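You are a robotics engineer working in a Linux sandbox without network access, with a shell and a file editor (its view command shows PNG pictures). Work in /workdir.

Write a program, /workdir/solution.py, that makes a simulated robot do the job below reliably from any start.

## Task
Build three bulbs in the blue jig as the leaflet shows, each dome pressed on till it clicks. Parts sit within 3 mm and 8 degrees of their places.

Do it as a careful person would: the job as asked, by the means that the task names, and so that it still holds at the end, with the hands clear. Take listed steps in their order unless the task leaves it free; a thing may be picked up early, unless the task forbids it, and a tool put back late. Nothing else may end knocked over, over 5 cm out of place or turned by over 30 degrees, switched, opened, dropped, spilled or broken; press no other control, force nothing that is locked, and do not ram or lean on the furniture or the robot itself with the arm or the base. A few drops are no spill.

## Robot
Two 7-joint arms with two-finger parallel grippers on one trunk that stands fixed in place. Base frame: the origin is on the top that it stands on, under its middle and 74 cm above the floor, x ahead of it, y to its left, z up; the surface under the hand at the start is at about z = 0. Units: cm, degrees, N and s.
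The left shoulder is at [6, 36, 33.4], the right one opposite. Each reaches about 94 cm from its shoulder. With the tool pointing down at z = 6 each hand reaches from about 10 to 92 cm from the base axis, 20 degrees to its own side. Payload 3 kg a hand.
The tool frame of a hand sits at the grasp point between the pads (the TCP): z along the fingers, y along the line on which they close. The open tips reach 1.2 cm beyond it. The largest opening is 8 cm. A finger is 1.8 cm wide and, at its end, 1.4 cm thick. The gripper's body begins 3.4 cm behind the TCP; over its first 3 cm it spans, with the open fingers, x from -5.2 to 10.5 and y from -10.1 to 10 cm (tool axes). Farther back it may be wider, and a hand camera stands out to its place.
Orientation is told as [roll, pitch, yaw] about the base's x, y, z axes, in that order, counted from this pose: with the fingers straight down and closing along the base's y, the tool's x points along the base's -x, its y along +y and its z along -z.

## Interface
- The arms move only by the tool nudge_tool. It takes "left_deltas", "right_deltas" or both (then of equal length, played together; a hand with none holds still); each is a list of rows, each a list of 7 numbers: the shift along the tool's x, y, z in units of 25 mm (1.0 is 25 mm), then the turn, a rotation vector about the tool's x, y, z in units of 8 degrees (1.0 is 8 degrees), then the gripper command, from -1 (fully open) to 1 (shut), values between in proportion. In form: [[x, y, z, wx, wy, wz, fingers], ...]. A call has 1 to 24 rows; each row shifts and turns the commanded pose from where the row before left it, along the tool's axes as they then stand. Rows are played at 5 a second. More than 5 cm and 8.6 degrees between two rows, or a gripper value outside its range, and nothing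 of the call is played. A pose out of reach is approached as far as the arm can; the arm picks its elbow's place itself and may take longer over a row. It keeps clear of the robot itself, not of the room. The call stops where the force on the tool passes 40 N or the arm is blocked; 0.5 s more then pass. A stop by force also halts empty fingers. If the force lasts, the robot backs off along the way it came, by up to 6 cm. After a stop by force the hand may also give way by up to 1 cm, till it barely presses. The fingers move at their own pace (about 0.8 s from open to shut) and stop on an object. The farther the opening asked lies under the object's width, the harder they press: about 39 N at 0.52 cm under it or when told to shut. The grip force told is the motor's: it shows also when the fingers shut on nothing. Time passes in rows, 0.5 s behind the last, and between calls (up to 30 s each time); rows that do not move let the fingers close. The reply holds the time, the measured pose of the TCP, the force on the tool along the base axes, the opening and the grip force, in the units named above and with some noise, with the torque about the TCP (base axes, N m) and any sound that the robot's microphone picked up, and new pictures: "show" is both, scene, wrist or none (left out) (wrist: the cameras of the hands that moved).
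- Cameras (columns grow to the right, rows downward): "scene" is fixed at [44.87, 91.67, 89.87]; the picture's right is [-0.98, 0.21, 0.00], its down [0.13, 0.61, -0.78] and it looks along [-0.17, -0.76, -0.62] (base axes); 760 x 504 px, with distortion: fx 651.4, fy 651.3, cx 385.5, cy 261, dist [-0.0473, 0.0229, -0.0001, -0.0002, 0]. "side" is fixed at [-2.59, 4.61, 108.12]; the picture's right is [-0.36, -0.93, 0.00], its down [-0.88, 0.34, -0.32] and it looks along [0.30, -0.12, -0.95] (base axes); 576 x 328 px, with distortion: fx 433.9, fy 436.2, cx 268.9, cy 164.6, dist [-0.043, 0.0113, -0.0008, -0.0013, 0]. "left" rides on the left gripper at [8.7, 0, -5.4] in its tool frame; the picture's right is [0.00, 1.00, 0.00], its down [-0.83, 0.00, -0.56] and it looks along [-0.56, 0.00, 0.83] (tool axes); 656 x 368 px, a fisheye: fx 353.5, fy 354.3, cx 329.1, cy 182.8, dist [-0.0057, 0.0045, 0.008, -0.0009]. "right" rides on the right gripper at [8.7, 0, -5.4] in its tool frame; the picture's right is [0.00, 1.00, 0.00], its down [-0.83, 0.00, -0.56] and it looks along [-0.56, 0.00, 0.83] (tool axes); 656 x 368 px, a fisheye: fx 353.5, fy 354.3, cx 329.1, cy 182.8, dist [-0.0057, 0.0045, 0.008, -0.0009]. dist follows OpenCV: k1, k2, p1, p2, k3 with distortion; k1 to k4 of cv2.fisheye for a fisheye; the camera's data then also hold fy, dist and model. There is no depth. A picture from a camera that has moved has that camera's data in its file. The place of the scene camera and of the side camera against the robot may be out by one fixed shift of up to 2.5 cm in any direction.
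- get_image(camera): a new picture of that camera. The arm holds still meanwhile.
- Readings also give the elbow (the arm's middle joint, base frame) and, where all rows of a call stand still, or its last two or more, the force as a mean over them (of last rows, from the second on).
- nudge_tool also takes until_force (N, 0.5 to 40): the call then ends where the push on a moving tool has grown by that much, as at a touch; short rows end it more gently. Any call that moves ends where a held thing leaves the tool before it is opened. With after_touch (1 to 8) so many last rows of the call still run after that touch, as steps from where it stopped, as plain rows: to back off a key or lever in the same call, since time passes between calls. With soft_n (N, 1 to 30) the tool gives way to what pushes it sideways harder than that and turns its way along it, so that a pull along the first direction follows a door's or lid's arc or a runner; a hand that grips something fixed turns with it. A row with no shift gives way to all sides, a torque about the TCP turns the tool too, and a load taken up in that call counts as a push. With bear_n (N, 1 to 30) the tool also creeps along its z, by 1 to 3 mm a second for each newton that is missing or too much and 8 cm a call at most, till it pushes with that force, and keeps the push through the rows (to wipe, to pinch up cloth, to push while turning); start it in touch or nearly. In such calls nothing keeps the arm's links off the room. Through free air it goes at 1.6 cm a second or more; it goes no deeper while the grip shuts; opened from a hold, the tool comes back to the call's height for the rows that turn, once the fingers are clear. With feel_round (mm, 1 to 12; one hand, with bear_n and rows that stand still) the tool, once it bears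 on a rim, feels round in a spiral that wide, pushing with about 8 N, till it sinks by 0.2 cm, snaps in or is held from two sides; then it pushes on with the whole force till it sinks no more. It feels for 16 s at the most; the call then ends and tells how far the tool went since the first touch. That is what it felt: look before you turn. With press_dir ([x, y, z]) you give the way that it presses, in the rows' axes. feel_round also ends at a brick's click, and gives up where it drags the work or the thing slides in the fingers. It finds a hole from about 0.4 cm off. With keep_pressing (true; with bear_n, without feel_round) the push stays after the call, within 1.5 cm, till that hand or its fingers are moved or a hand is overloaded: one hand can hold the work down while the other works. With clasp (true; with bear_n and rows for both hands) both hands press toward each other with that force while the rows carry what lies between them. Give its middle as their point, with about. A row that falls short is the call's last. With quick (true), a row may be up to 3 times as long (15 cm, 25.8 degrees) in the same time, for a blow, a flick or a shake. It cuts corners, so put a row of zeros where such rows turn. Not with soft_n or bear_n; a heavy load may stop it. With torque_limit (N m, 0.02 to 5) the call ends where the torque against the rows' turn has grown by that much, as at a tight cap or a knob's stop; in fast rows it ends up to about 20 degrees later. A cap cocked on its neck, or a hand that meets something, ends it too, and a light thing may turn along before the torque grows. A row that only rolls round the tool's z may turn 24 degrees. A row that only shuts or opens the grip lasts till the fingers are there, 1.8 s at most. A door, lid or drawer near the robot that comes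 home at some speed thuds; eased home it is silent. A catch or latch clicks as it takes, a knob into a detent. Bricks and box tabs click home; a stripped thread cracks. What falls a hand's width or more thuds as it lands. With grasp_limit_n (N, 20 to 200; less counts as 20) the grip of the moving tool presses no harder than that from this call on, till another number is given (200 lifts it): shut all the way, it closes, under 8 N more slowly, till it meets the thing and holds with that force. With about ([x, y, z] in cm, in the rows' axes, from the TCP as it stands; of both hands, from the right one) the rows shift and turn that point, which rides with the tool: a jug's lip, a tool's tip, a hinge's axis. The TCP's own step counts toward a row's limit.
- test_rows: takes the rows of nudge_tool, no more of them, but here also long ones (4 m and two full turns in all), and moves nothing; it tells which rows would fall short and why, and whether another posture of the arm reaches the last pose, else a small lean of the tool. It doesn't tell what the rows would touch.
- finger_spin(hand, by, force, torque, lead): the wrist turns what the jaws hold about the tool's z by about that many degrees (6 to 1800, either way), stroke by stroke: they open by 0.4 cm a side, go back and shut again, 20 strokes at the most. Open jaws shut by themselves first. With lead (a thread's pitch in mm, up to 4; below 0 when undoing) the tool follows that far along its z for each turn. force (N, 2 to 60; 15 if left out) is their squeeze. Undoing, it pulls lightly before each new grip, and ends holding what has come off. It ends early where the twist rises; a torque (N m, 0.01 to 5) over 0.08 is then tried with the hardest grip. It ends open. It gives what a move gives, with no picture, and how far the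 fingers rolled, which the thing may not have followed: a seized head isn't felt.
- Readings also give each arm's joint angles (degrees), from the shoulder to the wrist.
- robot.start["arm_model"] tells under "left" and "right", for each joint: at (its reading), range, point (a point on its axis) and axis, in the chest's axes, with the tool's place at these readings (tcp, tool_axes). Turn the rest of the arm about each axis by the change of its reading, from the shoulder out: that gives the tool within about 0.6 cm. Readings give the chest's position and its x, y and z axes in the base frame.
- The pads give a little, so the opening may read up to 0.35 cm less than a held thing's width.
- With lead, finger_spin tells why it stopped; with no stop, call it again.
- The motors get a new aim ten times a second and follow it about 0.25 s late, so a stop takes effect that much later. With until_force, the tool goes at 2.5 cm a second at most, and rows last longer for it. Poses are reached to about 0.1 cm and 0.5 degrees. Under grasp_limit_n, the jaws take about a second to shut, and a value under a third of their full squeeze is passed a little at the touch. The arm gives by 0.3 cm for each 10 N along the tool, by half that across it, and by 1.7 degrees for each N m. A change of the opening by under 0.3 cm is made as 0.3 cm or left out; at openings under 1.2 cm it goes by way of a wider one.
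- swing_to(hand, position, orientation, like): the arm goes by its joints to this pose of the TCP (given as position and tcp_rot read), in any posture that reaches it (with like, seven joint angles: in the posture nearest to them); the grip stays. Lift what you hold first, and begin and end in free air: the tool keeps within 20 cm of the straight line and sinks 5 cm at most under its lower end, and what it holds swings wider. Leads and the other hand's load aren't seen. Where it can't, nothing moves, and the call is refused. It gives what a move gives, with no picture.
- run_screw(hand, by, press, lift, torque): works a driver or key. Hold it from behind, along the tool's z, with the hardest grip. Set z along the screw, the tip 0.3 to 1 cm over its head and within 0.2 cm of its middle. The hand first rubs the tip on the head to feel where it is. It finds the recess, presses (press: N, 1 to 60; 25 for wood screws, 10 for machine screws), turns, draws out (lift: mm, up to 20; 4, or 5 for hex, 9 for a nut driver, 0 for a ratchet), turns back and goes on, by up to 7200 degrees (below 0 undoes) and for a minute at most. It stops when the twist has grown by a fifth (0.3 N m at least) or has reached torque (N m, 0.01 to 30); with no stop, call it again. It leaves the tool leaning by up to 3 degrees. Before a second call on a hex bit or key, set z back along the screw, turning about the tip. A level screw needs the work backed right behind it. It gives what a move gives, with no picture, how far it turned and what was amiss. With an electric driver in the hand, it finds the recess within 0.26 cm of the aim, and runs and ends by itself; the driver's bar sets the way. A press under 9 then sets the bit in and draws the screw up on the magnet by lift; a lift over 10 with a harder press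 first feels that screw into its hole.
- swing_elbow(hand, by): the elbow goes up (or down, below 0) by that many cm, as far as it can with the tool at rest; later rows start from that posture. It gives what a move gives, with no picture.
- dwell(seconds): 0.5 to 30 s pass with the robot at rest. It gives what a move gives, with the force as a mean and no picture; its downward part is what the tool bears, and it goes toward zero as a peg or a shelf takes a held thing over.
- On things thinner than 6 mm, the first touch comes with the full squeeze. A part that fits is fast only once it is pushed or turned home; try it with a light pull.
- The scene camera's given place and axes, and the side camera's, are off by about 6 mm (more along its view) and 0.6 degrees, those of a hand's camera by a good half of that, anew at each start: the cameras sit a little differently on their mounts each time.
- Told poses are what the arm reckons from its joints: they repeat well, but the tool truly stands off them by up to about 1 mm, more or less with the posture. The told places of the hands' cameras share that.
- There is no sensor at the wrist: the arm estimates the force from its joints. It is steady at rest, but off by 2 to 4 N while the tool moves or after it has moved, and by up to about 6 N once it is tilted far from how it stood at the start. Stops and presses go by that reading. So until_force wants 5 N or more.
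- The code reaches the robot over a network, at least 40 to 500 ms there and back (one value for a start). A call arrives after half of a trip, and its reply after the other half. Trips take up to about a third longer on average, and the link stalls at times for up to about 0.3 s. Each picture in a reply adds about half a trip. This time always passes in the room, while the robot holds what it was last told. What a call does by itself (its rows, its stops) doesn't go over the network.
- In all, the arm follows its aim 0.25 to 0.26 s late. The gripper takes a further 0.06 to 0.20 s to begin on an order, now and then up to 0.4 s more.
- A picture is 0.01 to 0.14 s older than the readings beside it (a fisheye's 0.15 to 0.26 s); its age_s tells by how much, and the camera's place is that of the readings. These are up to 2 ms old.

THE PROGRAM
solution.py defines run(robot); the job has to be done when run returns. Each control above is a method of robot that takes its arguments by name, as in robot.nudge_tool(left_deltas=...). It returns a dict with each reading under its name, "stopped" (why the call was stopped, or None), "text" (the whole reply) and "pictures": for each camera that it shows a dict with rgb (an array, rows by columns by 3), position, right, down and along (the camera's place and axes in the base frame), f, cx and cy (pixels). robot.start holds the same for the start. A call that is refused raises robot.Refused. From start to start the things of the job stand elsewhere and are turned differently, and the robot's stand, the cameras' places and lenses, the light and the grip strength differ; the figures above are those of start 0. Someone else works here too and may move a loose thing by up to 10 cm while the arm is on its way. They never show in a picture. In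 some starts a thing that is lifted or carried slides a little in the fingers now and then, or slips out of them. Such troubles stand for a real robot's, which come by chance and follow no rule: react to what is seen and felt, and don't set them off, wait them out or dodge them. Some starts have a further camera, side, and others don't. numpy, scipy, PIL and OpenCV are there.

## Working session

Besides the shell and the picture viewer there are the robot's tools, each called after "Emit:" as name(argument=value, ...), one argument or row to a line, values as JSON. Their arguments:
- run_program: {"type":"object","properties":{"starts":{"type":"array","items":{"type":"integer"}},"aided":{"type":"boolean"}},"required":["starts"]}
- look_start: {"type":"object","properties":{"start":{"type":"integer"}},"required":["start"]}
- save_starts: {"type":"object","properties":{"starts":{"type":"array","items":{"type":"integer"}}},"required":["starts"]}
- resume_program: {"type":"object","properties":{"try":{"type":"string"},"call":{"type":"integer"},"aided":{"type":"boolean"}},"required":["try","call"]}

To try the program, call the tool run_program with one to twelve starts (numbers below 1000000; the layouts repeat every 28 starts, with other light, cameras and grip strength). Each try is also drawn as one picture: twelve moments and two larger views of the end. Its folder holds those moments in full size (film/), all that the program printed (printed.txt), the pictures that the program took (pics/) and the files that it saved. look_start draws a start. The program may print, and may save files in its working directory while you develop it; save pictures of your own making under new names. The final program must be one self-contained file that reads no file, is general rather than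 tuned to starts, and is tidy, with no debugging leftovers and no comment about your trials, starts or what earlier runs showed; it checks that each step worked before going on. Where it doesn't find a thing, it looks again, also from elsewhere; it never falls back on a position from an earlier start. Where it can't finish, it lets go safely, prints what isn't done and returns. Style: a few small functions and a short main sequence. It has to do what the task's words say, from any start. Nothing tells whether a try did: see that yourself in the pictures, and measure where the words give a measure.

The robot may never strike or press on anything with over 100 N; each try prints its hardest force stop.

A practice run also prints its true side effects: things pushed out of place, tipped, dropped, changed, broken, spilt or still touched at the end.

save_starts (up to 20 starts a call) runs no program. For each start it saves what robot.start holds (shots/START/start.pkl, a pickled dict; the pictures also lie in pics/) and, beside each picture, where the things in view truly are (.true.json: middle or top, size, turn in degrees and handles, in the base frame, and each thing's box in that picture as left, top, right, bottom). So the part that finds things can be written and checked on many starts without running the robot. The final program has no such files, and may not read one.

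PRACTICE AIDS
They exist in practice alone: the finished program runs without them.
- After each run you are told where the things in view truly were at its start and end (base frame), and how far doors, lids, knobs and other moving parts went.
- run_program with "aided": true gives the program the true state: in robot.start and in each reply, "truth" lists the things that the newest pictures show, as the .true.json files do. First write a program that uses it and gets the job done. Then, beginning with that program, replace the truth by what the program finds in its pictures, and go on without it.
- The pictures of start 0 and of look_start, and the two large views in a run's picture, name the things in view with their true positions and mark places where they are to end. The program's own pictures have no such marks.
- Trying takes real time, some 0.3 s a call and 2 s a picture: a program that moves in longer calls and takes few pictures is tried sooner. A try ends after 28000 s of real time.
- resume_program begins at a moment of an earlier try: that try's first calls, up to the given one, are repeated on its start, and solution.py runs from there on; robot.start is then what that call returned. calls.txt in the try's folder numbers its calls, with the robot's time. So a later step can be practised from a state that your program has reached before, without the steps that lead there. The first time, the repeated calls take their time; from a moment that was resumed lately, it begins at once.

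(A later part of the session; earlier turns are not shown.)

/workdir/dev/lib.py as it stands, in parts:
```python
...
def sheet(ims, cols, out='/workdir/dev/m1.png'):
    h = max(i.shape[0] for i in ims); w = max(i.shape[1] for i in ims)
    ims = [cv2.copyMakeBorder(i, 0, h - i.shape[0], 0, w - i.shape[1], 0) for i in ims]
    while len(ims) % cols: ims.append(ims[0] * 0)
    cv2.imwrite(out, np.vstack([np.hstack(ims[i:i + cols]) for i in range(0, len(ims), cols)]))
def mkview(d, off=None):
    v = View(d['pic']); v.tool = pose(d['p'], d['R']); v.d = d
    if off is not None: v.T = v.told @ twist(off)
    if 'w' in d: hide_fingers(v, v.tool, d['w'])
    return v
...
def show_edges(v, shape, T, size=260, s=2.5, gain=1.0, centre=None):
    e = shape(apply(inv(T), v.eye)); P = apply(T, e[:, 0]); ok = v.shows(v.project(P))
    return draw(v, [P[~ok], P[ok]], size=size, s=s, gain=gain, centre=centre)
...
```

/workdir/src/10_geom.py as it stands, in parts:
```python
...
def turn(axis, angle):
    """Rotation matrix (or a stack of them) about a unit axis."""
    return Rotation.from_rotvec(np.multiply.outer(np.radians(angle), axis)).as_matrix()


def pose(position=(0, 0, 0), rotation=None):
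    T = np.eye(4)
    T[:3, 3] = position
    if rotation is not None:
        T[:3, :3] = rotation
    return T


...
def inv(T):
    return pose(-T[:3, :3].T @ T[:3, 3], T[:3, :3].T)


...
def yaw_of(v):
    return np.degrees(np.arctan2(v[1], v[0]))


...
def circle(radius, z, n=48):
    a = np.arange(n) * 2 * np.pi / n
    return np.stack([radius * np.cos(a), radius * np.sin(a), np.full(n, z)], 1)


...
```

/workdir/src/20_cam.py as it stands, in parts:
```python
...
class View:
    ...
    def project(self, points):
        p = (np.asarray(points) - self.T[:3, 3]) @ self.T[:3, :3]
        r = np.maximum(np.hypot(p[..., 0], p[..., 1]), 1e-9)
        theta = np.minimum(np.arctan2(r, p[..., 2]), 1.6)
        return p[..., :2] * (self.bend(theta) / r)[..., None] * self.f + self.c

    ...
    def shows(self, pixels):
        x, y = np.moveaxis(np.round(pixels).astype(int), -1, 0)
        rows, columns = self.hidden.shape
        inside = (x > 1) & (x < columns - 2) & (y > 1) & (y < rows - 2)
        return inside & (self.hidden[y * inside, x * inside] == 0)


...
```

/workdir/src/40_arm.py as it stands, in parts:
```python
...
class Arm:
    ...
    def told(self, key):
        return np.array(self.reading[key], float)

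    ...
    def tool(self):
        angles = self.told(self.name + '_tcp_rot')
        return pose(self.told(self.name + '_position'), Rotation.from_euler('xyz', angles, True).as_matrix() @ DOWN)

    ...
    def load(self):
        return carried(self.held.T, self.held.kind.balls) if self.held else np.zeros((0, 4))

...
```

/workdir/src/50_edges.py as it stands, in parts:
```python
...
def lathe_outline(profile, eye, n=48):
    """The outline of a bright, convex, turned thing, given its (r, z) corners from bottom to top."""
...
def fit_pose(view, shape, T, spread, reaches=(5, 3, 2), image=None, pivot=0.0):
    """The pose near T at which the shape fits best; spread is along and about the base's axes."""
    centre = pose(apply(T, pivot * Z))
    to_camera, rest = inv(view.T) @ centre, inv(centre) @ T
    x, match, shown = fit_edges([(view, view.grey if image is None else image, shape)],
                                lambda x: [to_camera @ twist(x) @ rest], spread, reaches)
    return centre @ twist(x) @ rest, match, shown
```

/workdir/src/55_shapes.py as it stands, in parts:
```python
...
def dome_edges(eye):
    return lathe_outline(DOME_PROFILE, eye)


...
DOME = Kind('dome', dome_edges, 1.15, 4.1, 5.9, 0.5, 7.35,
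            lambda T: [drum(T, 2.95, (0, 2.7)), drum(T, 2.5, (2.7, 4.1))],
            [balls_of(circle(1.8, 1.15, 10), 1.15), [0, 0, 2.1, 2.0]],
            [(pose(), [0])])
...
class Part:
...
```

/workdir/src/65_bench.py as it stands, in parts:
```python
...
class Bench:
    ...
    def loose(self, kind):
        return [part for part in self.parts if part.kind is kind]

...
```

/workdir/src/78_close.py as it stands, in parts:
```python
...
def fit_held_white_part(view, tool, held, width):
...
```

```bash
cd /workdir && grep -h -A3 -E "REFIT dome|HELD dome" runs/021_start{84,93,106,109,95,97}/log.txt | grep -E "REFIT dome|HELD dome|SEAT|pic" | cut -c1-190 | head -70
```

```text
 441  826.4    REFIT dome True moved [0.15 0.05 0.01] err [ 0.12  0.   -0.03] tilt 0.0/0 yaw -0/-163.0
 448  839.1    pic 63 l T[ 29.2  -13.02  13.73][ -0.2  -0.1 -58.6]
 448  839.1    HELD dome m0.74 w5.55 prior err [-0.12  0.04 -0.02] err [-0.33  0.14  0.14] tilt 0.3/0 yaw -29/169.0
 448  839.1    SEAT shift [ 0.19  0.1  -0.08] err [-0.04  0.18  0.08] REL [ 0.29  0.04 -0.06]
 467  870.8    HELD dome m0.71 w5.55 prior err [-0.01 -0.08 -0.09] err [-0.26  0.08  0.05] tilt 0.0/10 yaw -28/167.0
 467  870.8    SEAT shift [ 0.15  0.07 -0.05] err [-0.05  0.12  0.05] REL [0.21 0.04 0.  ]
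 486  902.1    HELD dome m0.71 w5.59 prior err [-0.02 -0.06 -0.09] err [-0.23  0.07  0.13] tilt 0.0/11 yaw -29/167.0
 486  902.1    SEAT shift [ 0.19  0.05 -0.09] err [-0.08  0.15  0.09] REL [ 0.15  0.08 -0.04]
 506  935.4        HELD dome m0.76 w5.59 prior err [ 0.01  0.01 -0.09] err [-0.11  0.16  0.1 ] tilt 0.2/11 yaw -60/136.0
 519  956.2    REFIT dome True moved [ 0.03 -0.07  0.01] err [ 0.15 -0.07 -0.03] tilt 0.0/0 yaw -60/136.0
 526  968.8    pic 69 l T[ 29.16 -13.04  13.69][ -0.1   0.1 -58.6]
 526  968.8    HELD dome m0.60 w5.59 prior err [-0.07  0.04  0.01] err [-0.36  0.15  0.14] tilt 0.1/0 yaw -29/167.0
 526  968.8    SEAT shift [ 0.18  0.05 -0.09] err [-0.08  0.14  0.09] REL [ 0.28 -0.01 -0.05]
 545 1000.3    HELD dome m0.73 w5.55 prior err [-0.03 -0.11 -0.13] err [-0.27  0.07  0.06] tilt 0.1/7 yaw -29/168.0
 545 1000.3    SEAT shift [ 0.18  0.04 -0.05] err [-0.09  0.14  0.05] REL [ 0.18  0.06 -0.01]
 564 1031.9    HELD dome m0.67 w5.55 prior err [-0.04  0.04 -0.06] err [-0.23  0.15  0.15] tilt 0.0/10 yaw -29/167.0
 564 1031.9    SEAT shift [ 0.18  0.05 -0.06] err [-0.08  0.14  0.06] REL [ 0.15 -0.01 -0.09]
 584 1064.7        HELD dome m0.76 w5.59 prior err [ 0.02 -0.07 -0.09] err [-0.08  0.06  0.07] tilt 0.1/11 yaw -60/135.0
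 597 1085.2    REFIT dome True moved [ 0.   -0.07  0.01] err [ 0.18 -0.01 -0.04] tilt 0.0/0 yaw -60/135.0
 604 1097.9    pic 75 l T[ 29.18 -13.05  13.66][  0.2  -0.1 -58.7]
 604 1097.9    HELD dome m0.71 w5.55 prior err [-0.08  0.01  0.03] err [-0.38  0.15  0.17] tilt 0.5/0 yaw -29/167.0
 604 1097.9    SEAT shift [ 0.17  0.04 -0.1 ] err [-0.08  0.13  0.1 ] REL [ 0.29 -0.02 -0.07]
 623 1130.4    HELD dome m0.69 w5.55 prior err [-0.06 -0.05 -0.11] err [-0.29  0.13  0.08] tilt 0.0/10 yaw -29/167.0
 623 1130.4    SEAT shift [ 0.17  0.04 -0.08] err [-0.07  0.13  0.08] REL [ 0.21 -0.    0.  ]
 642 1161.9    HELD dome m0.70 w5.55 prior err [-0.03 -0.06 -0.15] err [-0.22  0.06  0.06] tilt 0.1/11 yaw -29/167.0
 642 1161.9    SEAT shift [ 0.17  0.07 -0.09] err [-0.06  0.14  0.09] REL [0.16 0.09 0.03]
 662 1195.8        HELD dome m0.78 w5.55 prior err [ 0.02  0.05 -0.15] err [-0.15  0.14  0.08] tilt 0.1/10 yaw -60/136.0
 675 1216.7    REFIT dome True moved [-0.02 -0.07  0.01] err [ 0.09  0.02 -0.03] tilt 0.0/0 yaw -60/135.0
 682 1229.6    pic 81 l T[ 29.21 -13.08  13.75][ -0.1   0.1 -58.6]
 682 1229.6    HELD dome m0.64 w5.59 prior err [-0.05 -0.03 -0.04] err [-0.33  0.1   0.11] tilt 0.2/0 yaw -28/167.0
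 682 1229.6    SEAT shift [ 0.21  0.06 -0.09] err [-0.08  0.17  0.09] REL [ 0.25  0.07 -0.02]
 701 1261.5    HELD dome m0.61 w5.59 prior err [-0.08  0.04 -0.16] err [-0.28  0.16  0.09] tilt 0.0/1 yaw -29/167.0
 701 1261.5    SEAT shift [ 0.16  0.08 -0.07] err [-0.05  0.14  0.07] REL [ 0.23 -0.02 -0.02]
 719 1291.8    REFIT dome True moved [-0.01 -0.03  0.  ] err [ 0.15 -0.04 -0.04] tilt 0.0/0 yaw -0/-107.0
 727 1307.2    pic 85 l T[29.1  -4.25 13.71][  0.   -0.1 -58.5]
 727 1307.2    HELD dome m0.62 w5.55 prior err [0.04 0.03 0.01] err [-0.38  0.15  0.18] tilt 0.4/0 yaw 61/-45.0
 727 1307.2    SEAT shift [ 0.22  0.1  -0.07] err [-0.1   0.09  0.07] REL [ 0.28 -0.06 -0.11]
 746 1338.5    HELD dome m0.69 w5.55 prior err [ 0.02 -0.05 -0.12] err [-0.25  0.09  0.14] tilt 0.2/10 yaw 61/-45.0
 746 1338.5    SEAT shift [ 0.23  0.05 -0.09] err [-0.07  0.13  0.09] REL [ 0.18  0.03 -0.05]
 765 1369.5    HELD dome m0.67 w5.55 prior err [-0.09  0.04 -0.2 ] err [-0.25  0.14  0.09] tilt 0.2/11 yaw 62/-44.0
 765 1369.5    SEAT shift [ 0.26  0.05 -0.11] err [-0.08  0.15  0.11] REL [0.16 0.01 0.02]
 785 1401.8        HELD dome m0.78 w5.55 prior err [-0.08  0.04 -0.09] err [-0.17  0.11  0.12] tilt 0.3/11 yaw 30/-75.0
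 799 1423.0    REFIT dome True moved [-0.03 -0.07  0.01] err [ 0.13 -0.03 -0.03] tilt 0.0/0 yaw 30/-75.0
 806 1435.7    pic 91 l T[29.15 -4.27 13.73][ -0.1  -0.  -58.6]
 806 1435.7    HELD dome m0.71 w5.55 prior err [-0.08  0.03  0.  ] err [-0.4   0.14  0.12] tilt 0.2/0 yaw 61/-44.0
 806 1435.7    SEAT shift [ 0.26  0.06 -0.09] err [-0.07  0.16  0.09] REL [ 0.33  0.02 -0.03]
 825 1466.2    HELD dome m0.60 w5.55 prior err [-0.02  0.03 -0.14] err [-0.2   0.14  0.05] tilt 0.1/11 yaw 61/-44.0
 825 1466.2    SEAT shift [ 0.26  0.06 -0.06] err [-0.07  0.16  0.06] REL [0.13 0.01 0.01]
 844 1497.1    HELD dome m0.64 w5.55 prior err [-0.    0.04 -0.16] err [-0.22  0.15  0.05] tilt 0.0/11 yaw 61/-44.0
 844 1497.1    SEAT shift [ 0.24  0.04 -0.09] err [-0.09  0.13  0.09] REL [ 0.13 -0.02  0.04]
 864 1529.2        HELD dome m0.72 w5.55 prior err [-0.08 -0.14 -0.11] err [-0.17  0.06  0.07] tilt 0.2/11 yaw 30/-75.0
 878 1550.2    REFIT dome True moved [-0.   -0.04  0.01] err [ 0.18  0.01 -0.03] tilt 0.0/0 yaw 30/-75.0
 885 1562.9    pic 97 l T[29.11 -4.26 13.72][ -0.1  -0.1 -58.7]
 885 1562.9    HELD dome m0.71 w5.55 prior err [-0.06 -0.    0.  ] err [-0.37  0.12  0.17] tilt 0.2/0 yaw 61/-44.0
 885 1562.9    SEAT shift [ 0.23  0.06 -0.1 ] err [-0.06  0.13  0.1 ] REL [ 0.31  0.01 -0.06]
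 904 1594.0    HELD dome m0.64 w5.55 prior err [-0.07 -0.01 -0.05] err [-0.32  0.14  0.14] tilt 0.2/10 yaw 61/-44.0
 904 1594.0    SEAT shift [ 0.26  0.03 -0.08] err [-0.1   0.14  0.08] REL [ 0.22  0.   -0.06]
 923 1625.4    HELD dome m0.64 w5.55 prior err [-0.08 -0.03 -0.02] err [-0.22  0.07  0.14] tilt 0.1/11 yaw 61/-44.0
 923 1625.4    SEAT shift [ 0.25  0.06 -0.06] err [-0.07  0.15  0.06] REL [ 0.15  0.08 -0.08]
 943 1658.0        HELD dome m0.71 w5.55 prior err [-0.06  0.01 -0.13] err [-0.21  0.16  0.06] tilt 0.5/11 yaw 30/-75.0
 957 1679.4    REFIT dome True moved [-0.03 -0.05  0.01] err [ 0.11 -0.03 -0.03] tilt 0.0/0 yaw 30/-75.0
 964 1692.2    pic 103 l T[29.1  -4.24 13.72][  0.   -0.1 -58.7]
 964 1692.2    HELD dome m0.67 w5.55 prior err [-0.04 -0.06  0.  ] err [-0.37  0.09  0.12] tilt 0.4/0 yaw 61/-44.0
 964 1692.2    SEAT shift [ 0.23  0.06 -0.08] err [-0.06  0.13  0.08] REL [ 0.31  0.04 -0.05]
 983 1723.3    HELD dome m0.60 w5.55 prior err [ 0.07 -0.08 -0.02] err [-0.17  0.11  0.13] tilt 0.1/10 yaw 61/-44.0
 983 1723.3    SEAT shift [ 0.24  0.08 -0.08] err [-0.05  0.15  0.08] REL [ 0.12  0.05 -0.04]
1002 1754.7    HELD dome m0.64 w5.55 prior err [ 0.02 -0.02 -0.04] err [-0.23  0.12  0.16] tilt 0.1/10 yaw 61/-43.0
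1002 1754.7    SEAT shift [ 0.25  0.04 -0.11] err [-0.09  0.13  0.11] REL [ 0.14  0.02 -0.05]
1022 1787.7        HELD dome m0.75 w5.55 prior err [-0.02  0.03 -0.09] err [-0.12  0.18  0.08] tilt 0.2/11 yaw 30/-75.0
 341  525.7    REFIT dome True moved [ 0.15 -0.2   0.01] err [ 0.06 -0.15 -0.03] tilt 0.0/0 yaw -0/-154.0
```

```bash
cd /workdir && python3 dev/brief.py 021 95 97 106 109 | cut -c1-200; cat dev/lib.py | head -70
```

```text
== 021_start106
 search t79
67 l body (23,-15) s1 c0.6 m0.81 REL[4 -0 -6] !1.17 t0 t7
90 r body (24,14) s0 c1.7 m0.88 REL[3 -3 2] !1.16 t1 t71
116 l body (44,21) s2 c1.7 m0.89 REL[-3 -7 11] !1.15 t1
146 r driver (30,13) s0 c3.0 m0.91 REL[7 -3 3] !z8.17 p-0.03
175 r driver (26,21) s1 c5.9 m0.89 REL[6 2 0] !z8.18 p-0.02
197 r driver (23,1) sN c4.1 m0.83 !-0.16
217 l driver (12,13) s2 c6.5 RR m0.89 REL[-9 -2 5] !z8.21 p0.01
249 l plate (40,-19) s1 c1.1 m0.92 REL[10 -1 -5] !6.99 !z9.74 p0.04
274 l plate (29,-32) s2 c4.3 m0.98 REL[8 -1 -7] !z9.72 p0.02
302 r plate (19,-63) s0 c5.8 R m0.98 REL[14 2 -6] !6.94 !z9.69 p-0.01
330 r dome (43,-36) s0 c0.9 m0.45 REL[23 4 -5] !7.38 !z12.74 SNAP p0.09
355 r dome (36,-49) s1 c6.8 !z4.7 <something is in the way to the dome> recover search
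370 r dome (33,-44) s1 c8.8 RRRRRRR recover put_aside m0.63 !-0.19 search
400 r dome (12,13) s1 c5.6 m0.45 REL[16 -4 -8] !7.38 !z12.79 !z12.66 SNAP p0.01
426 r dome (4,-51) s2 c10.2 <the right hand didn't get to its place> recover search
440 r dome (4,-51) s2 c12.0 m0.55 REL[16 -6 -15] !7.37 !z12.89 SNAP p0.02
end 787.8s real 913 cpu 41
== 021_start109
 search t-2
79 r body (28,8) s0 c1.6 m0.84 REL[7 2 -5] !1.04 t-1 t-44
104 l body (43,6) s1 c1.5 m0.90 REL[7 0 -5] !1.14 t-3 t-76
130 l body (28,22) s2 c4.9 RRR m0.12 REL[27 12 162] !2.68 m0.31 REL[6 15 155] !2.67 m0.27 REL[-4 12 153] !2.68 m0.33 REL[-16 12 156] !4.56 m0.24 REL[-15 12 156] !2.67 m0.31 REL[-5 6 154] !2.67 m0.32 R
193 l body (29,-22) s2 c0.6 m0.90 REL[5 2 -11] !1.16 t1
215 l driver (20,-3) s2 c2.4 m0.93 REL[-1 3 7] !z8.21 p0.01
238 l driver (14,-8) s0 c3.5 m0.89 REL[-9 -6 6] !z8.19 p-0.01
264 l driver (45,15) s1 c0.8 m0.85 REL[20 2 -22] !z8.22 p0.02
290 r plate (28,-37) s0 c4.9 RR m0.94 REL[3 0 -7] !6.91 !z9.7 p-0.00
322 r plate (44,-41) s1 c4.3 !26.80 PASSED recover put_aside m0.88 !-0.23 search
345 r plate (46,-47) s1 c4.2 RRR recover put_aside !18.75 THUD LEFT THE <the right arm was stopped on its way> recover search
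368 r plate (28,12) s1 c4.1 m0.88 REL[9 -3 -9] !6.86 !z9.93 p0.00
392 r plate (38,-57) s2 c5.8 RR m0.95 REL[1 5 -5] !6.90 !z9.7 p-0.00
419 l dome (41,-15) s1 c3.1 m0.70 REL[27 2 -2] !7.57 !z12.75 SNAP p0.10
447 l dome (16,-21) s0 c3.9 m0.49 REL[12 -9 -10] !7.41 !z12.94 SNAP p0.07
475 r dome (23,-60) s2 c8.6 m0.51 REL[17 -3 -9] !7.33 !z12.71 SNAP p0.06
end 783.2s real 938 cpu 46
== 021_start95
 search
63 r driver (16,-44) sN c10.6 R m0.88 !0.00 t27
86 r body (35,-58) s2 c3.2 m0.77 REL[4 4 -6] !1.17 t0 t-3
111 r body (42,-29) s0 c5.5 RR m0.82 REL[9 3 -13] !1.17 t0 t3
139 r body (28,-20) s1 c7.3 R m0.86 REL[1 3 -6] !1.18 t2
166 r driver (32,-81) s2 c3.1 m0.92 REL[-1 -1 -6] !z8.15 p-0.05
191 r driver (17,-7) s0 c9.3 m0.90 REL[-13 -3 8] !z8.18 p-0.02
218 r driver (37,-11) sN c9.5 m0.87 !0.13
237 r driver (46,-9) s1 c6.4 RRRR m0.91 REL[9 -1 -1] !z8.19 p-0.01
267 r plate (17,-52) s2 c8.7 RR m0.81 REL[2 2 -6] !6.98 !z9.94 p0.01
295 r plate (9,-56) s1 c9.4 RRR m0.87 REL[18 4 -9] !6.96 !z9.93 p0.00
327 r plate (38,-95) s0 c5.4 RR m0.95 REL[7 2 -10] !7.00 !z9.72 p0.02
355 r dome (18,-64) s2 c6.5 RR m0.71 REL[28 1 0] !7.57 !z12.7 SNAP p0.05
382 r dome (42,-42) s0 c6.9 RR m0.71 REL[22 -2 -2] !7.62 !z12.7 SNAP p0.05
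409 r dome (8,-86) s1 c6.8 RR m0.67 REL[27 -5 3] !7.61 !z12.7 SNAP p0.05
end 757.9s real 884 cpu 47
== 021_start97
 search
70 r dome (20,-43) sN c10.6 RRRR m0.81 !-0.15
96 r driver (45,-13) sN c3.3 m0.95 !-0.00 t-39
117 l body (17,-26) s0 c4.5 m0.70 REL[8 -1 -9] !1.13 t2 t28
144 r body (23,-5) s1 c6.4 RRR m0.80 REL[2 -4 -2] !1.20 t0
179 r driver (40,-9) sN c2.3 m0.91 !0.03
200 l dome (40,-28) sN c3.8 m0.70 !-0.12
220 l driver (42,-13) sN c4.1 m0.91 !0.07
241 r body (37,-17) sN c7.4 m0.52 !0.12 t31
267 r body (20,-86) s2 c5.3 RRR m0.81 REL[6 2 -11] !1.17 t-1
295 l driver (44,-6) s0 c4.0 m0.89 REL[-3 4 3] !z8.2 p-0.00
324 r driver (46,2) s2 c6.9 RRR m0.87 REL[-9 2 13] !z8.18 p-0.02
357 r driver (16,12) s1 c8.0 R m0.92 REL[5 0 0] !z8.19 p-0.01
385 r plate (42,-40) s0 c6.1 RR m0.98 REL[-2 0 -8] !7.01 !z9.71 p0.01
413 r plate (26,-73) s1 c5.3 RR m0.94 REL[1 -10 -6] !7.00 !z9.71 p0.01
441 r plate (37,-77) s2 c5.5 RR m1.00 REL[12 -0 -2] !6.99 !z9.72 p0.02
468 r dome (35,-60) s2 c6.5 RR m0.80 REL[19 1 -3] !7.44 !z12.68 SNAP p0.03
495 l dome (12,-12) s0 c3.1 m0.72 REL[24 3 -3] !7.54 !z13.1 !z13.11 !z13.1 PASSED p0.45 m0.70 REL[12 -6 1] !7.61 !z13.12 !z13.09 !z13.09 PASSED p0.44 m0.60 REL[7 7 -0] !7.57 !z13.13 !z13.11 <the left 
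567 r dome (46,-68) s1 c6.3 RR m0.67 REL[20 7 -2] !7.45 !z12.7 SNAP p0.05
end 1020.1s real 1192 cpu 70
import pickle, time, glob, json, sys, os
for _f in sorted(glob.glob('/workdir/src/*.py')): exec(compile(open(_f).read(), _f, 'exec'))
np.set_printoptions(precision=2, suppress=True, linewidth=200)
def loadview(f, off=None):
    d = pickle.load(open(f, 'rb')); v = View(d['pic'], tool=pose(d['p'], d['R'])); v.d = d
    if off is not None: v.T = v.told @ twist(off)
    return v
def draw(view, pts, centre=None, size=200, s=4, gain=1.0, col=None):
    im = np.clip(view.rgb[:, :, ::-1] * gain, 0, 255).astype(np.uint8)
    px = [view.project(p) if p.shape[-1] == 3 else p for p in pts]
    c = np.concatenate([p.reshape(-1, 2) for p in px]).mean(0) if centre is None else view.project(centre)
    w, h = (size, size) if np.isscalar(size) else size
    o = np.round(c - [w / 2, h / 2])
    M = np.array([[s, 0, -o[0] * s], [0, s, -o[1] * s]], float)
    im = cv2.warpAffine(im, M, (int(w * s), int(h * s)), flags=cv2.INTER_CUBIC)
    cols = [(0, 0, 255), (0, 255, 0), (255, 255, 0), (255, 0, 255), (0, 255, 255), (255, 128, 0)]
    for i, p in enumerate(px):
        for q in p.reshape(-1, 2): cv2.circle(im, tuple(int(a) for a in np.round((q - o) * s * 4)), 4, cols[i % 6], -1, cv2.LINE_AA, 2)
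    return im[::-1, ::-1].copy()
def sheet(ims, cols, out='/workdir/dev/m1.png'):
    h = max(i.shape[0] for i in ims); w = max(i.shape[1] for i in ims)
    ims = [cv2.copyMakeBorder(i, 0, h - i.shape[0], 0, w - i.shape[1], 0) for i in ims]
    while len(ims) % cols: ims.append(ims[0] * 0)
    cv2.imwrite(out, np.vstack([np.hstack(ims[i:i + cols]) for i in range(0, len(ims), cols)]))
def mkview(d, off=None):
    v = View(d['pic']); v.tool = pose(d['p'], d['R']); v.d = d
    if off is not None: v.T = v.told @ twist(off)
    if 'w' in d: hide_fingers(v, v.tool, d['w'])
    return v
def loadview(f, off=None): return mkview(pickle.load(open(f, 'rb')), off)
def show_edges(v, shape, T, size=260, s=2.5, gain=1.0, centre=None):
    e = shape(apply(inv(T), v.eye)); P = apply(T, e[:, 0]); ok = v.shows(v.project(P))
    return draw(v, [P[~ok], P[ok]], size=size, s=s, gain=gain, centre=centre)
def things(d):
    tr=d.get('truth') or []
    return tr['things'] if isinstance(tr,dict) else tr
def runview(run, n, mount=True):
    d = pickle.load(open(sorted(glob.glob(f'/workdir/runs/*{run}/v{n:03d}.pkl'))[-1], 'rb')); v = mkview(d)
    if mount: v.T = v.told @ d['mount']
    return v
```

```bash
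cd /workdir && cat src/50_edges.py && cat src/20_cam.py | sed -n 1,100p
```

```text
# ---------------------------------------------------------------- fitting outlines to pictures
# A shape is a function of the eye's place in the thing's frame. It gives the edges that can be seen
# from there as rows of [point, direction across the edge toward its brighter side].

GLARE = 0.4     # by about so many pixels, bright things may look larger or smaller all round


def edge(points, tangents, brighter, eye):
    across = unit(np.cross(tangents, points - eye))
    return np.stack([points, across * np.sign((across * brighter).sum(1))[:, None]], 1)


def hoop(radius, z, brighter, eye, n=48, centre=0.0):
    """A level circle, brighter on its outside (1) or its inside (-1)."""
    out = circle(1.0, 0.0, n)
    return edge(centre + radius * out + z * Z, out[:, [1, 0, 2]] * [-1, 1, 0], brighter * out, eye)


def line(a, b, brighter, eye, n):
    a, b = np.array(a, float), np.array(b, float)
    return edge(a + np.outer((np.arange(n) + 0.5) / n, b - a), b - a, brighter, eye)


def lathe_outline(profile, eye, n=48):
    """The outline of a bright, convex, turned thing, given its (r, z) corners from bottom to top."""
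    steps = np.diff(profile, axis=0)
    normals = unit(steps[:, ::-1] * [1, -1])
    out = circle(1.0, 0.0, n)
    rest = normals[:, 1] * eye[2] - (normals * profile[:-1]).sum(1)
    facing = np.outer(normals[:, 0], out @ eye) + rest[:, None] > 0
    k, a = np.nonzero(facing[:-1] != facing[1:])
    outward = normals[k] + normals[k + 1]
    edges = [edge(profile[k + 1, :1] * out[a] + profile[k + 1, 1:] * Z, out[a][:, [1, 0, 2]] * [-1, 1, 0],
                  -outward[:, :1] * out[a] - outward[:, 1:] * Z, eye)]
    cosines = -rest / np.where(normals[:, 0] > 0, normals[:, 0] * np.hypot(*eye[:2]) + 1e-9, np.nan)
    for k in np.flatnonzero(np.abs(cosines) < 1):
        count = max(round(np.linalg.norm(steps[k]) * n / 18), 1)
        along = profile[k] + np.outer((np.arange(count) + 0.5) / count, steps[k])
        for angle in np.arctan2(eye[1], eye[0]) + np.arccos(cosines[k]) * np.array([-1, 1]):
            plane = np.array([[np.cos(angle), np.sin(angle), 0], Z])
            edges.append(np.stack([along @ plane, np.tile(-normals[k] @ plane, (count, 1))], 1))
    return np.concatenate(edges)


def passes(edges, eye, z, centre=0.0):
    """How far from the axis the lines of sight to the edges cross the height z."""
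    points = edges[:, 0]
    crossing = points + (eye - points) * ((z - points[:, 2]) / (eye[2] - points[:, 2]))[:, None]
    return np.linalg.norm((crossing - centre)[:, :2], axis=1)


def find_edges(view, image, edges, T, reach):
    """Looks for each edge within reach (pixels) of where the pose T in the camera's frame puts it.

    Gives the normal of the plane of sight through it, whether it is in view and whether it was found."""
    points, across = apply(T, edges[:, 0]), edges[:, 1] @ T[:3, :3].T
    pixel = np.linalg.norm(points, axis=1, keepdims=True) / view.f[0]
    sideways = np.cross(unit(points), across)
    offsets = np.arange(-reach - 1.5, reach + 1.6, 0.5)
    spots = points[:, None, None] + pixel[:, None, None] * (
        offsets[:, None, None] * across[:, None, None] + np.array([[-1.0], [0], [1]]) * sideways[:, None, None])
    pixels = view.project(apply(view.T, spots))
    slope = 2 * ndimage.gaussian_filter1d(sample(image, pixels).mean(2), 1.2, 1, order=1)
    before, here, after = slope[:, 2:-4], slope[:, 3:-3], slope[:, 4:-2]
    peaks = here * (here >= before) * (here > after) * view.shows(pixels[:, 3:-3, 1])
    rows = np.arange(len(edges))
    best = (peaks * np.exp(-0.5 * (offsets[3:-3] / reach) ** 2)).argmax(1)
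    a, b, c = before[rows, best], here[rows, best], after[rows, best]
    shift = offsets[3:-3][best] + np.clip(0.25 * (a - c) / np.minimum(a - 2 * b + c, -1e-6), -0.5, 0.5)
    normals = unit(np.cross(sideways, points + shift[:, None] * pixel * across))
    shown = view.shows(pixels[:, len(offsets) // 2, 1])
    return normals, shown, shown & (peaks[rows, best] > 3)


def fit_edges(sights, places, spread, reaches):
    """Fits parameters x, which are expected within spread of 0, to the pictures.

    sights lists (view, image, shape); places(x) gives the pose of each shape in its camera's frame.
    Returns x, the share of the edges in view that match, and the share of the edges in view."""
    spread = np.r_[spread, GLARE]
    x = np.zeros(len(spread))
    for reach in reaches:
        seen = []
        for (view, image, shape), T in zip(sights, places(x[:-1])):
            edges = shape(inv(T)[:3, 3])
            normals, shown, found = find_edges(view, image, edges, T, reach)
            seen.append((edges[found, 0], normals[found] * view.f[0], shown))

        def misses(x):
            return x[-1] + np.concatenate([(unit(apply(T, points)) * normals).sum(1)
                                           for (points, normals, _), T in zip(seen, places(x[:-1]))])

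        start = misses(x)
        slopes = np.stack([(misses(x + 1e-3 * step) - start) * 1e3 for step in np.diag(spread)], 1)
        left = start
        for tolerance in np.geomspace(reach, max(reach / 5, 0.4), 4):
            weighted = slopes.T / (1 + (left / tolerance) ** 2) / 0.8 ** 2
            step = -np.linalg.solve(weighted @ slopes + np.eye(len(x)), weighted @ start + x / spread)
            left = start + slopes @ step
        x = x + step * spread
    shown = np.concatenate([s for _, _, s in seen])
    return x[:-1], (np.abs(left) < 1).sum() / max(shown.sum(), 1), shown.mean()


def fit_pose(view, shape, T, spread, reaches=(5, 3, 2), image=None, pivot=0.0):
    """The pose near T at which the shape fits best; spread is along and about the base's axes."""
    centre = pose(apply(T, pivot * Z))
    to_camera, rest = inv(view.T) @ centre, inv(centre) @ T
    x, match, shown = fit_edges([(view, view.grey if image is None else image, shape)],
                                lambda x: [to_camera @ twist(x) @ rest], spread, reaches)
    return centre @ twist(x) @ rest, match, shown
# ---------------------------------------------------------------- cameras

class View:
    """A picture with its camera. T is the camera's pose: x right, y down, z along."""

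    def __init__(self, picture):
        rgb = np.asarray(picture['rgb'], np.float32) + 1
        some = rgb[::4, ::4].reshape(-1, 3)
        colourful = np.ptp(some, axis=1) / some.mean(1)
        greys = some[colourful < max(0.35, np.percentile(colourful, 20))]
        cast = np.median(greys / greys.mean(1, keepdims=True), 0)
        self.rgb = rgb / cast * (80 / np.percentile(greys.mean(1), 45))     # the top comes out a grey of about 80
        self.grey = self.rgb.mean(2)
        smooth = cv2.GaussianBlur(self.rgb, (0, 0), 0.8)
        r, g, b = np.moveaxis(smooth / (smooth.sum(2, keepdims=True) + 40), 2, 0)
        self.blue, self.green = b - 0.7 * r - 0.3 * g, g - np.maximum(r, b)
        self.yellow, self.red = np.minimum(r, g) - b, r - np.maximum(g, b)
        self.hidden = np.zeros(self.grey.shape, np.uint8)
        self.f = np.array([picture['f'], picture.get('fy', picture['f'])], float)
        self.c = np.array([picture['cx'], picture['cy']], float)
        self.k = np.array(picture.get('dist', np.zeros(5)), float)
        self.fisheye = picture.get('model') == 'fisheye'
        axes = np.array([picture['right'], picture['down'], picture['along']], float).T
        self.told = pose(picture['position'], Rotation.from_matrix(axes).as_matrix())
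        self.T = self.told

    @property
    def eye(self):
        return self.T[:3, 3]

    def bend(self, theta):
        """Distance from the picture's centre, in focal lengths, of a ray at this angle."""
        k = self.k
        if self.fisheye:
            t = theta ** 2
            return theta * (1 + t * (k[0] + t * (k[1] + t * (k[2] + t * k[3]))))
        r = np.tan(np.minimum(theta, 1.1))
        return r * (1 + r ** 2 * (k[0] + r ** 2 * k[1]))

    def project(self, points):
        p = (np.asarray(points) - self.T[:3, 3]) @ self.T[:3, :3]
        r = np.maximum(np.hypot(p[..., 0], p[..., 1]), 1e-9)
        theta = np.minimum(np.arctan2(r, p[..., 2]), 1.6)
        return p[..., :2] * (self.bend(theta) / r)[..., None] * self.f + self.c

    def rays(self, pixels):
        d = (np.asarray(pixels, float) - self.c) / self.f
        r = np.maximum(np.linalg.norm(d, axis=-1), 1e-9)
        angles = np.linspace(0, 1.4 if self.fisheye else 1.1, 600)
        theta = np.interp(r, self.bend(angles), angles)
        local = np.concatenate([d * (np.sin(theta) / r)[..., None], np.cos(theta)[..., None]], -1)
        return local @ self.T[:3, :3].T

    def on_level(self, pixels, z):
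        """Where the rays through these pixels meet the level plane at height z."""
        d = self.rays(pixels)
        return self.T[:3, 3] + d * ((z - self.T[2, 3]) / np.minimum(d[..., 2], -1e-3))[..., None]

    def hide(self, points):
        """Marks the part of the picture that a thing with these corners covers."""
        pixels = np.clip(self.project(points), -500, 1500).round().astype(np.int32)
        cv2.fillConvexPoly(self.hidden, cv2.convexHull(pixels), 1)

    def hide_balls(self, balls):
        offsets = balls[:, :3] - self.eye
        for ball, offset in zip(balls, offsets):
            if offset @ self.T[:3, 2] > ball[3]:
                across = unit(np.cross(offset, self.T[:3, 0]))
                self.hide(ball[:3] + circle(ball[3], 0, 12) @ [across, np.cross(unit(offset), across), Z])

    def scale(self, point):
        """Pixels for each cm at the point."""
        return self.f[0] / np.linalg.norm(point - self.eye)

    def patch(self, image, point, size, fineness):
        """A square of the picture round the point, size cm wide, and what takes points to its pixels."""
        zoom, middle, n = fineness / self.scale(point), self.project(point), int(size * fineness)
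        if zoom < 0.8:
            image = cv2.GaussianBlur(image, (0, 0), 0.4 / zoom)
        pixels = middle + (grid(range(n), range(n))[:, ::-1].reshape(n, n, 2) - n // 2) / zoom
        return sample(image, pixels), pixels, lambda points: (self.project(points) - middle) * zoom + n // 2

    def shows(self, pixels):
        x, y = np.moveaxis(np.round(pixels).astype(int), -1, 0)
        rows, columns = self.hidden.shape
        inside = (x > 1) & (x < columns - 2) & (y > 1) & (y < rows - 2)
        return inside & (self.hidden[y * inside, x * inside] == 0)


def sample(image, pixels):
    """The picture's values at (sub)pixels of any shape."""
    flat = np.asarray(pixels, np.float32).reshape(-1, 2)
    rows = np.resize(flat, (-(-len(flat) // 1024), 1024, 2))
    out = cv2.remap(image, rows, None, cv2.INTER_LINEAR, borderMode=cv2.BORDER_REPLICATE)
    return out.reshape((-1,) + image.shape[2:])[:len(flat)].reshape(pixels.shape[:-1] + image.shape[2:])
```

```bash
cd /workdir && cat > dev/t_dome.py <<'EOF'
exec(open('/workdir/dev/lib.py').read())
ims=[]
for run,n in (('021_start84',63),('021_start106',None),('021_start95',None),('021_start93',None),('021_start109',None),('021_start97',None)):
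    for f in sorted(glob.glob(f'/workdir/runs/{run}/v*.pkl')):
        d=pickle.load(open(f,'rb'))
        if d['held'] and d['held'][0]=='dome' and 'insert' in d['tag']:
            v=mkview(d); v.T=v.told@d['mount']
            est=v.tool@d['held'][1]
            t=min((t for t in d['truth'] if 'dome' in t['name']),key=lambda t:np.linalg.norm(np.array(t['centre'])-est[:3,3]))
            print(run,f[-8:],t)
            T=pose(np.array(t['centre'])-2.05*Z)
            v.hidden[:]=0
            ims.append(show_edges(v,dome_edges,T,size=(320,260),s=1.8))
            break
sheet(ims,3)
EOF
python3 dev/t_dome.py | cut -c1-300
```

```text
021_start84 v063.pkl {'name': 'opal dome', 'centre': [29.1, -12.9, 14.1], 'size': [5.9, 5.9, 4.1], 'yaw': 169.0, 'tilt': 0, 'foot_top_z': [12.0, 16.2]}
021_start106 v050.pkl {'name': 'opal dome', 'centre': [29.1, -4.2, 14.1], 'size': [5.9, 5.9, 4.1], 'yaw': -57.0, 'tilt': 0, 'foot_top_z': [12.0, 16.2]}
021_start95 v053.pkl {'name': 'opal dome', 'centre': [29.3, -61.8, 14.1], 'size': [5.9, 5.9, 4.1], 'yaw': -37.0, 'tilt': 0, 'foot_top_z': [12.0, 16.2]}
021_start93 v051.pkl {'name': 'opal dome', 'centre': [28.9, -4.2, 14.0], 'size': [5.9, 5.9, 4.1], 'yaw': -125.0, 'tilt': 4, 'foot_top_z': [11.7, 16.3]}
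021_start109 v066.pkl {'name': 'opal dome', 'centre': [29.2, -13.0, 14.0], 'size': [5.9, 5.9, 4.1], 'yaw': 97.0, 'tilt': 0, 'foot_top_z': [11.9, 16.1]}
021_start97 v066.pkl {'name': 'opal dome', 'centre': [29.2, -46.8, 14.0], 'size': [5.9, 5.9, 4.1], 'yaw': 147.0, 'tilt': 0, 'foot_top_z': [11.9, 16.0]}
```

View /workdir/dev/m1.png

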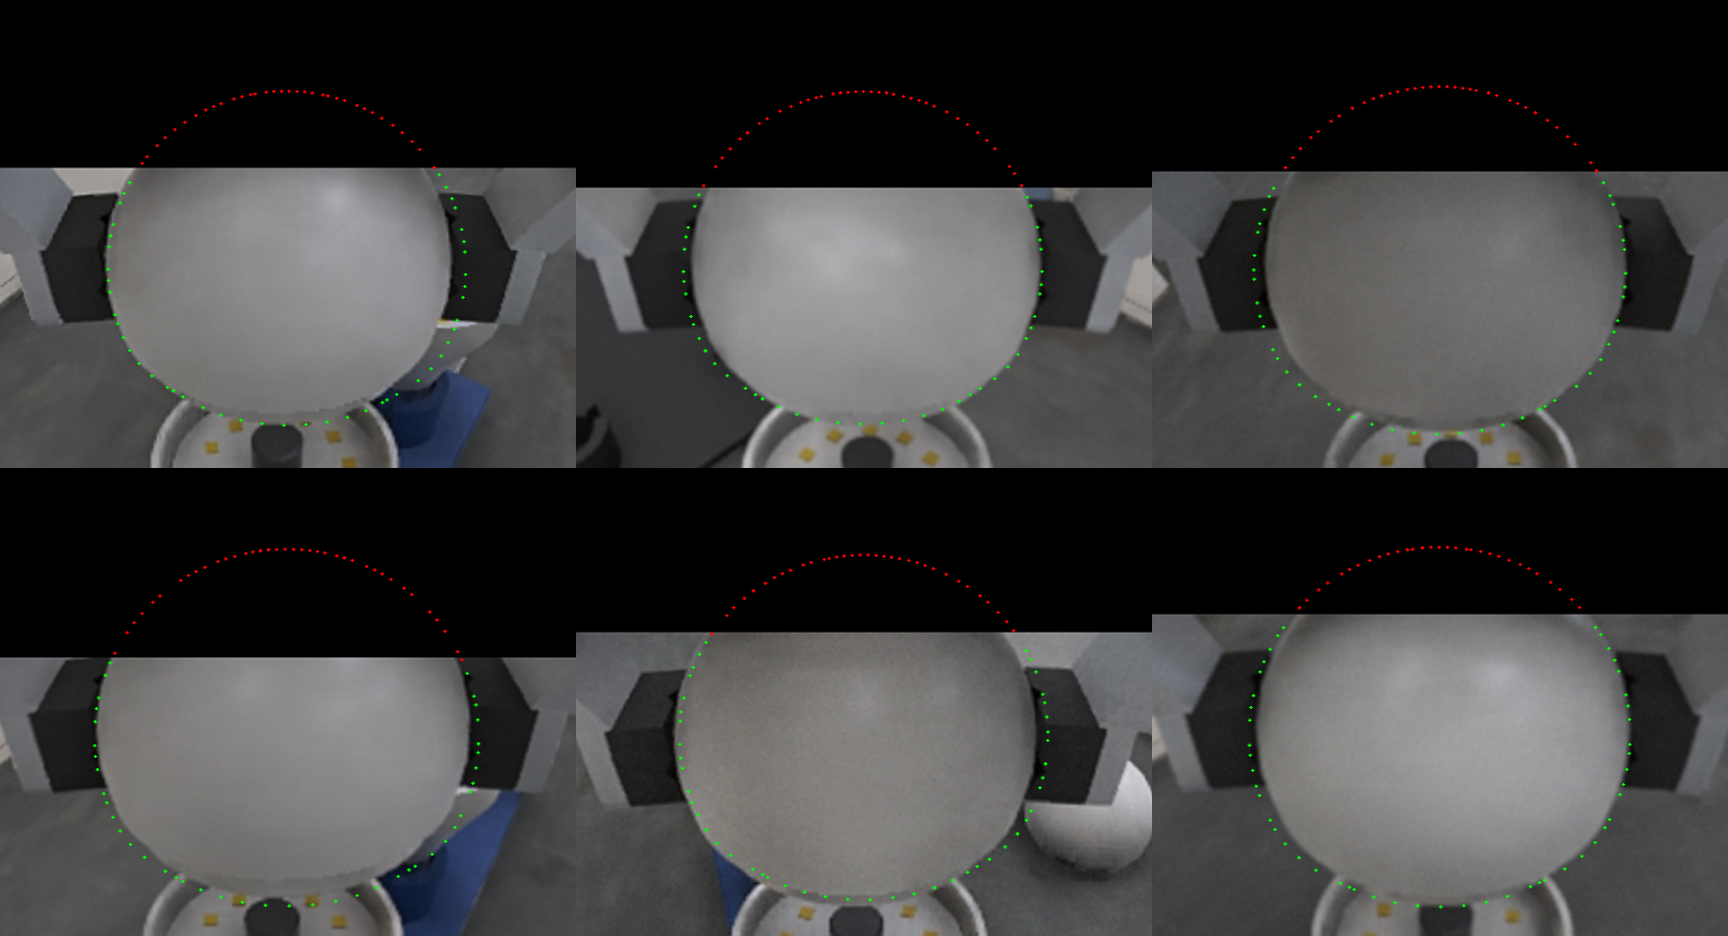

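```bash
cd /workdir && cat > dev/t_dome2.py <<'EOF'
exec(open('/workdir/dev/lib.py').read())
held=[];loose=[]
for run in sorted(glob.glob('/workdir/runs/021_*')):
    k=0
    for f in sorted(glob.glob(f'{run}/v*.pkl')):
        d=pickle.load(open(f,'rb'))
        if d['held'] and d['held'][0]=='dome':
            v=mkview(d); v.T=v.told@d['mount']; v.hidden[:]=0
            est=v.tool@d['held'][1]
            t=min((t for t in d['truth'] if 'dome' in t['name']),key=lambda t:np.linalg.norm(np.array(t['centre'])-est[:3,3]))
            if t['tilt']==0 and k<4: held.append((run[-8:],v,np.array(t['centre'])-2.05*Z)); k+=1
        elif d['tag'].endswith('pick') or d['tag'].endswith('inspect'):
            for t in d['truth']:
                if 'dome' in t['name'] and t['centre'][2]<2.2:
                    v=mkview(d); v.T=v.told@d['mount']; c=np.array(t['centre'])*[1,1,0]
                    if np.linalg.norm(c-v.eye)<24 and v.shows(v.project(c+circle(3.3,1.2,12))).all(): loose.append((run[-8:],v,c))
print(len(held),len(loose)); print([t for t in d['truth'] if 'body' in t['name']][:1])
def profile(R,zc,rs,zs):
    a0=np.arcsin((zs-zc)/R)
    return np.array([(0,0),(rs,0)]+[(R*np.cos(a),zc+R*np.sin(a)) for a in np.linspace(a0,np.pi/2,18)])
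for R,zc,rs,zs in ((2.95,1.15,2.55,.54),(2.9,1.15,2.55,.6),(2.85,1.2,2.55,.6),(2.85,1.15,2.55,.6),(2.85,1.2,2.5,.6),(2.85,1.2,2.45,.6),(2.85,1.0,2.55,.6),(2.85,1.3,2.55,.6),(2.8,1.2,2.55,.6),(2.8,1.2,2.45,.6)):
    P=profile(R,zc,rs,zs); DOME.edges=lambda eye:lathe_outline(P,eye)
    E=[];M=[]
    for run,v,c in held:
        T,m=fit_held_white_part(v,v.tool,Part(DOME,inv(v.tool)@pose(c)),v.d['w'])
        E.append(((v.tool@T)[:3,3]-c)@v.tool[:3,:3]);M.append(m)
    F=[];N=[]
    for run,v,c in loose[::2]:
        T,m,_=fit_pose(v,DOME.edges,pose(c),[.5,.5,2,.01,.01,.01],(5,3,2))
        F.append(T[2,3]);N.append(m)
    print((R,zc,rs,zs),'held',np.mean(E,0),np.std(E,0),'m%.2f'%np.mean(M),'loose z %.2f +-%.2f m%.2f'%(np.mean(F),np.std(F),np.mean(N)))
EOF
python3 dev/t_dome2.py | cut -c1-300
```

```text
26 86
[{'name': 'bulb body', 'centre': [29.2, -29.2, 4.6], 'size': [5.7, 5.7, 6.8], 'yaw': 93.0, 'tilt': 0, 'foot_top_z': [1.2, 8.0]}]
(2.95, 1.15, 2.55, 0.54) held [-0.26  0.05  0.14] [0.07 0.08 0.06] m0.63 loose z 0.09 +-0.05 m1.00
(2.9, 1.15, 2.55, 0.6) held [-0.11  0.05  0.05] [0.07 0.08 0.05] m0.67 loose z 0.40 +-0.09 m0.99
(2.85, 1.2, 2.55, 0.6) held [ 0.    0.05 -0.03] [0.07 0.08 0.04] m0.78 loose z 0.67 +-0.15 m0.99
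(2.85, 1.15, 2.55, 0.6) held [ 0.02  0.05 -0.07] [0.07 0.08 0.04] m0.77 loose z 0.71 +-0.14 m0.99
(2.85, 1.2, 2.5, 0.6) held [ 0.02  0.05 -0.01] [0.07 0.08 0.04] m0.78 loose z 0.67 +-0.15 m0.99
(2.85, 1.2, 2.45, 0.6) held [ 0.03  0.05 -0.01] [0.06 0.08 0.05] m0.68 loose z 0.67 +-0.15 m0.99
(2.85, 1.0, 2.55, 0.6) held [ 0.05  0.05 -0.19] [0.06 0.08 0.07] m0.57 loose z 0.87 +-0.13 m1.00
(2.85, 1.3, 2.55, 0.6) held [-0.03  0.05  0.04] [0.07 0.08 0.04] m0.71 loose z 0.56 +-0.16 m0.97
(2.8, 1.2, 2.55, 0.6) held [ 0.12  0.05 -0.16] [0.07 0.08 0.04] m0.69 loose z 0.95 +-0.27 m0.95
(2.8, 1.2, 2.45, 0.6) held [ 0.17  0.05 -0.12] [0.07 0.08 0.04] m0.79 loose z 0.96 +-0.25 m0.98
```

```bash
cd /workdir && sed -i '/^for R,zc,rs,zs/,$d' dev/t_dome2.py && cat >> dev/t_dome2.py <<'EOF'
for sx,sy,sz in ((1,1,1),(1,.965,1),(1,.95,1),(1.02,.965,1),(1.035,.965,1),(1.02,.95,1),(1.035,.95,1),(1.02,.965,1.02),(.965,.965,.965),(.965,.965,1)):
    E=[];M=[]
    for run,v,c in held:
        S=np.array([sx,sy,sz])
        def edges(eye):
            e=dome_edges(eye/S); e[:,0]*=S; return e
        DOME.edges=edges
        T,m=fit_held_white_part(v,v.tool,Part(DOME,inv(v.tool)@pose(c,turn(Z,yaw_of(v.tool[:3,1])-90))),v.d['w'])
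        E.append(((v.tool@T)[:3,3]-c)@v.tool[:3,:3]);M.append(m)
    print((sx,sy,sz),'held',np.mean(E,0),np.std(E,0),'m%.2f'%np.mean(M), np.sort(M)[:3])
print([(r[-3:],v.d['w']) for r,v,c in held])
EOF
python3 dev/t_dome2.py | cut -c1-600
```

```text
26 86
[{'name': 'bulb body', 'centre': [29.2, -29.2, 4.6], 'size': [5.7, 5.7, 6.8], 'yaw': 93.0, 'tilt': 0, 'foot_top_z': [1.2, 8.0]}]
(1, 1, 1) held [-0.26  0.05  0.15] [0.07 0.08 0.06] m0.62 [0.4  0.45 0.47]
(1, 0.965, 1) held [-0.01  0.05 -0.04] [0.06 0.08 0.05] m0.69 [0.61 0.62 0.63]
(1, 0.95, 1) held [ 0.09  0.05 -0.13] [0.06 0.08 0.05] m0.77 [0.63 0.69 0.69]
(1.02, 0.965, 1) held [-0.04  0.05 -0.05] [0.06 0.08 0.05] m0.73 [0.62 0.63 0.64]
(1.035, 0.965, 1) held [-0.06  0.05 -0.06] [0.06 0.08 0.05] m0.75 [0.64 0.67 0.67]
(1.02, 0.95, 1) held [ 0.06  0.05 -0.14] [0.06 0.08 0.06] m0.78 [0.67 0.68 0.68]
(1.035, 0.95, 1) held [ 0.03  0.05 -0.15] [0.06 0.08 0.06] m0.78 [0.68 0.69 0.71]
(1.02, 0.965, 1.02) held [-0.06  0.05 -0.02] [0.06 0.08 0.05] m0.78 [0.65 0.67 0.69]
(0.965, 0.965, 0.965) held [ 0.04  0.05 -0.1 ] [0.06 0.08 0.06] m0.63 [0.42 0.45 0.45]
(0.965, 0.965, 1) held [ 0.03  0.05 -0.04] [0.05 0.08 0.05] m0.64 [0.53 0.55 0.56]
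[('106', 5.57), ('106', 5.54), ('106', 5.57), ('106', 5.54), ('109', 5.54), ('109', 5.54), ('109', 5.54), ('t84', 5.55), ('t84', 5.59), ('t84', 5.55), ('t84', 5.59), ('t93', 5.54), ('t93', 5.54), ('t93', 5.54), ('t93', 5.54), ('t94', 5.54), ('t94', 5.53), ('t94', 5.54), ('t94', 5.54), ('t95', 5.54), ('t95', 5.54), ('t95', 5.54), ('t97', 5.58), ('t97', 5.54), ('t97', 5.58), ('t97', 5.54)]
```

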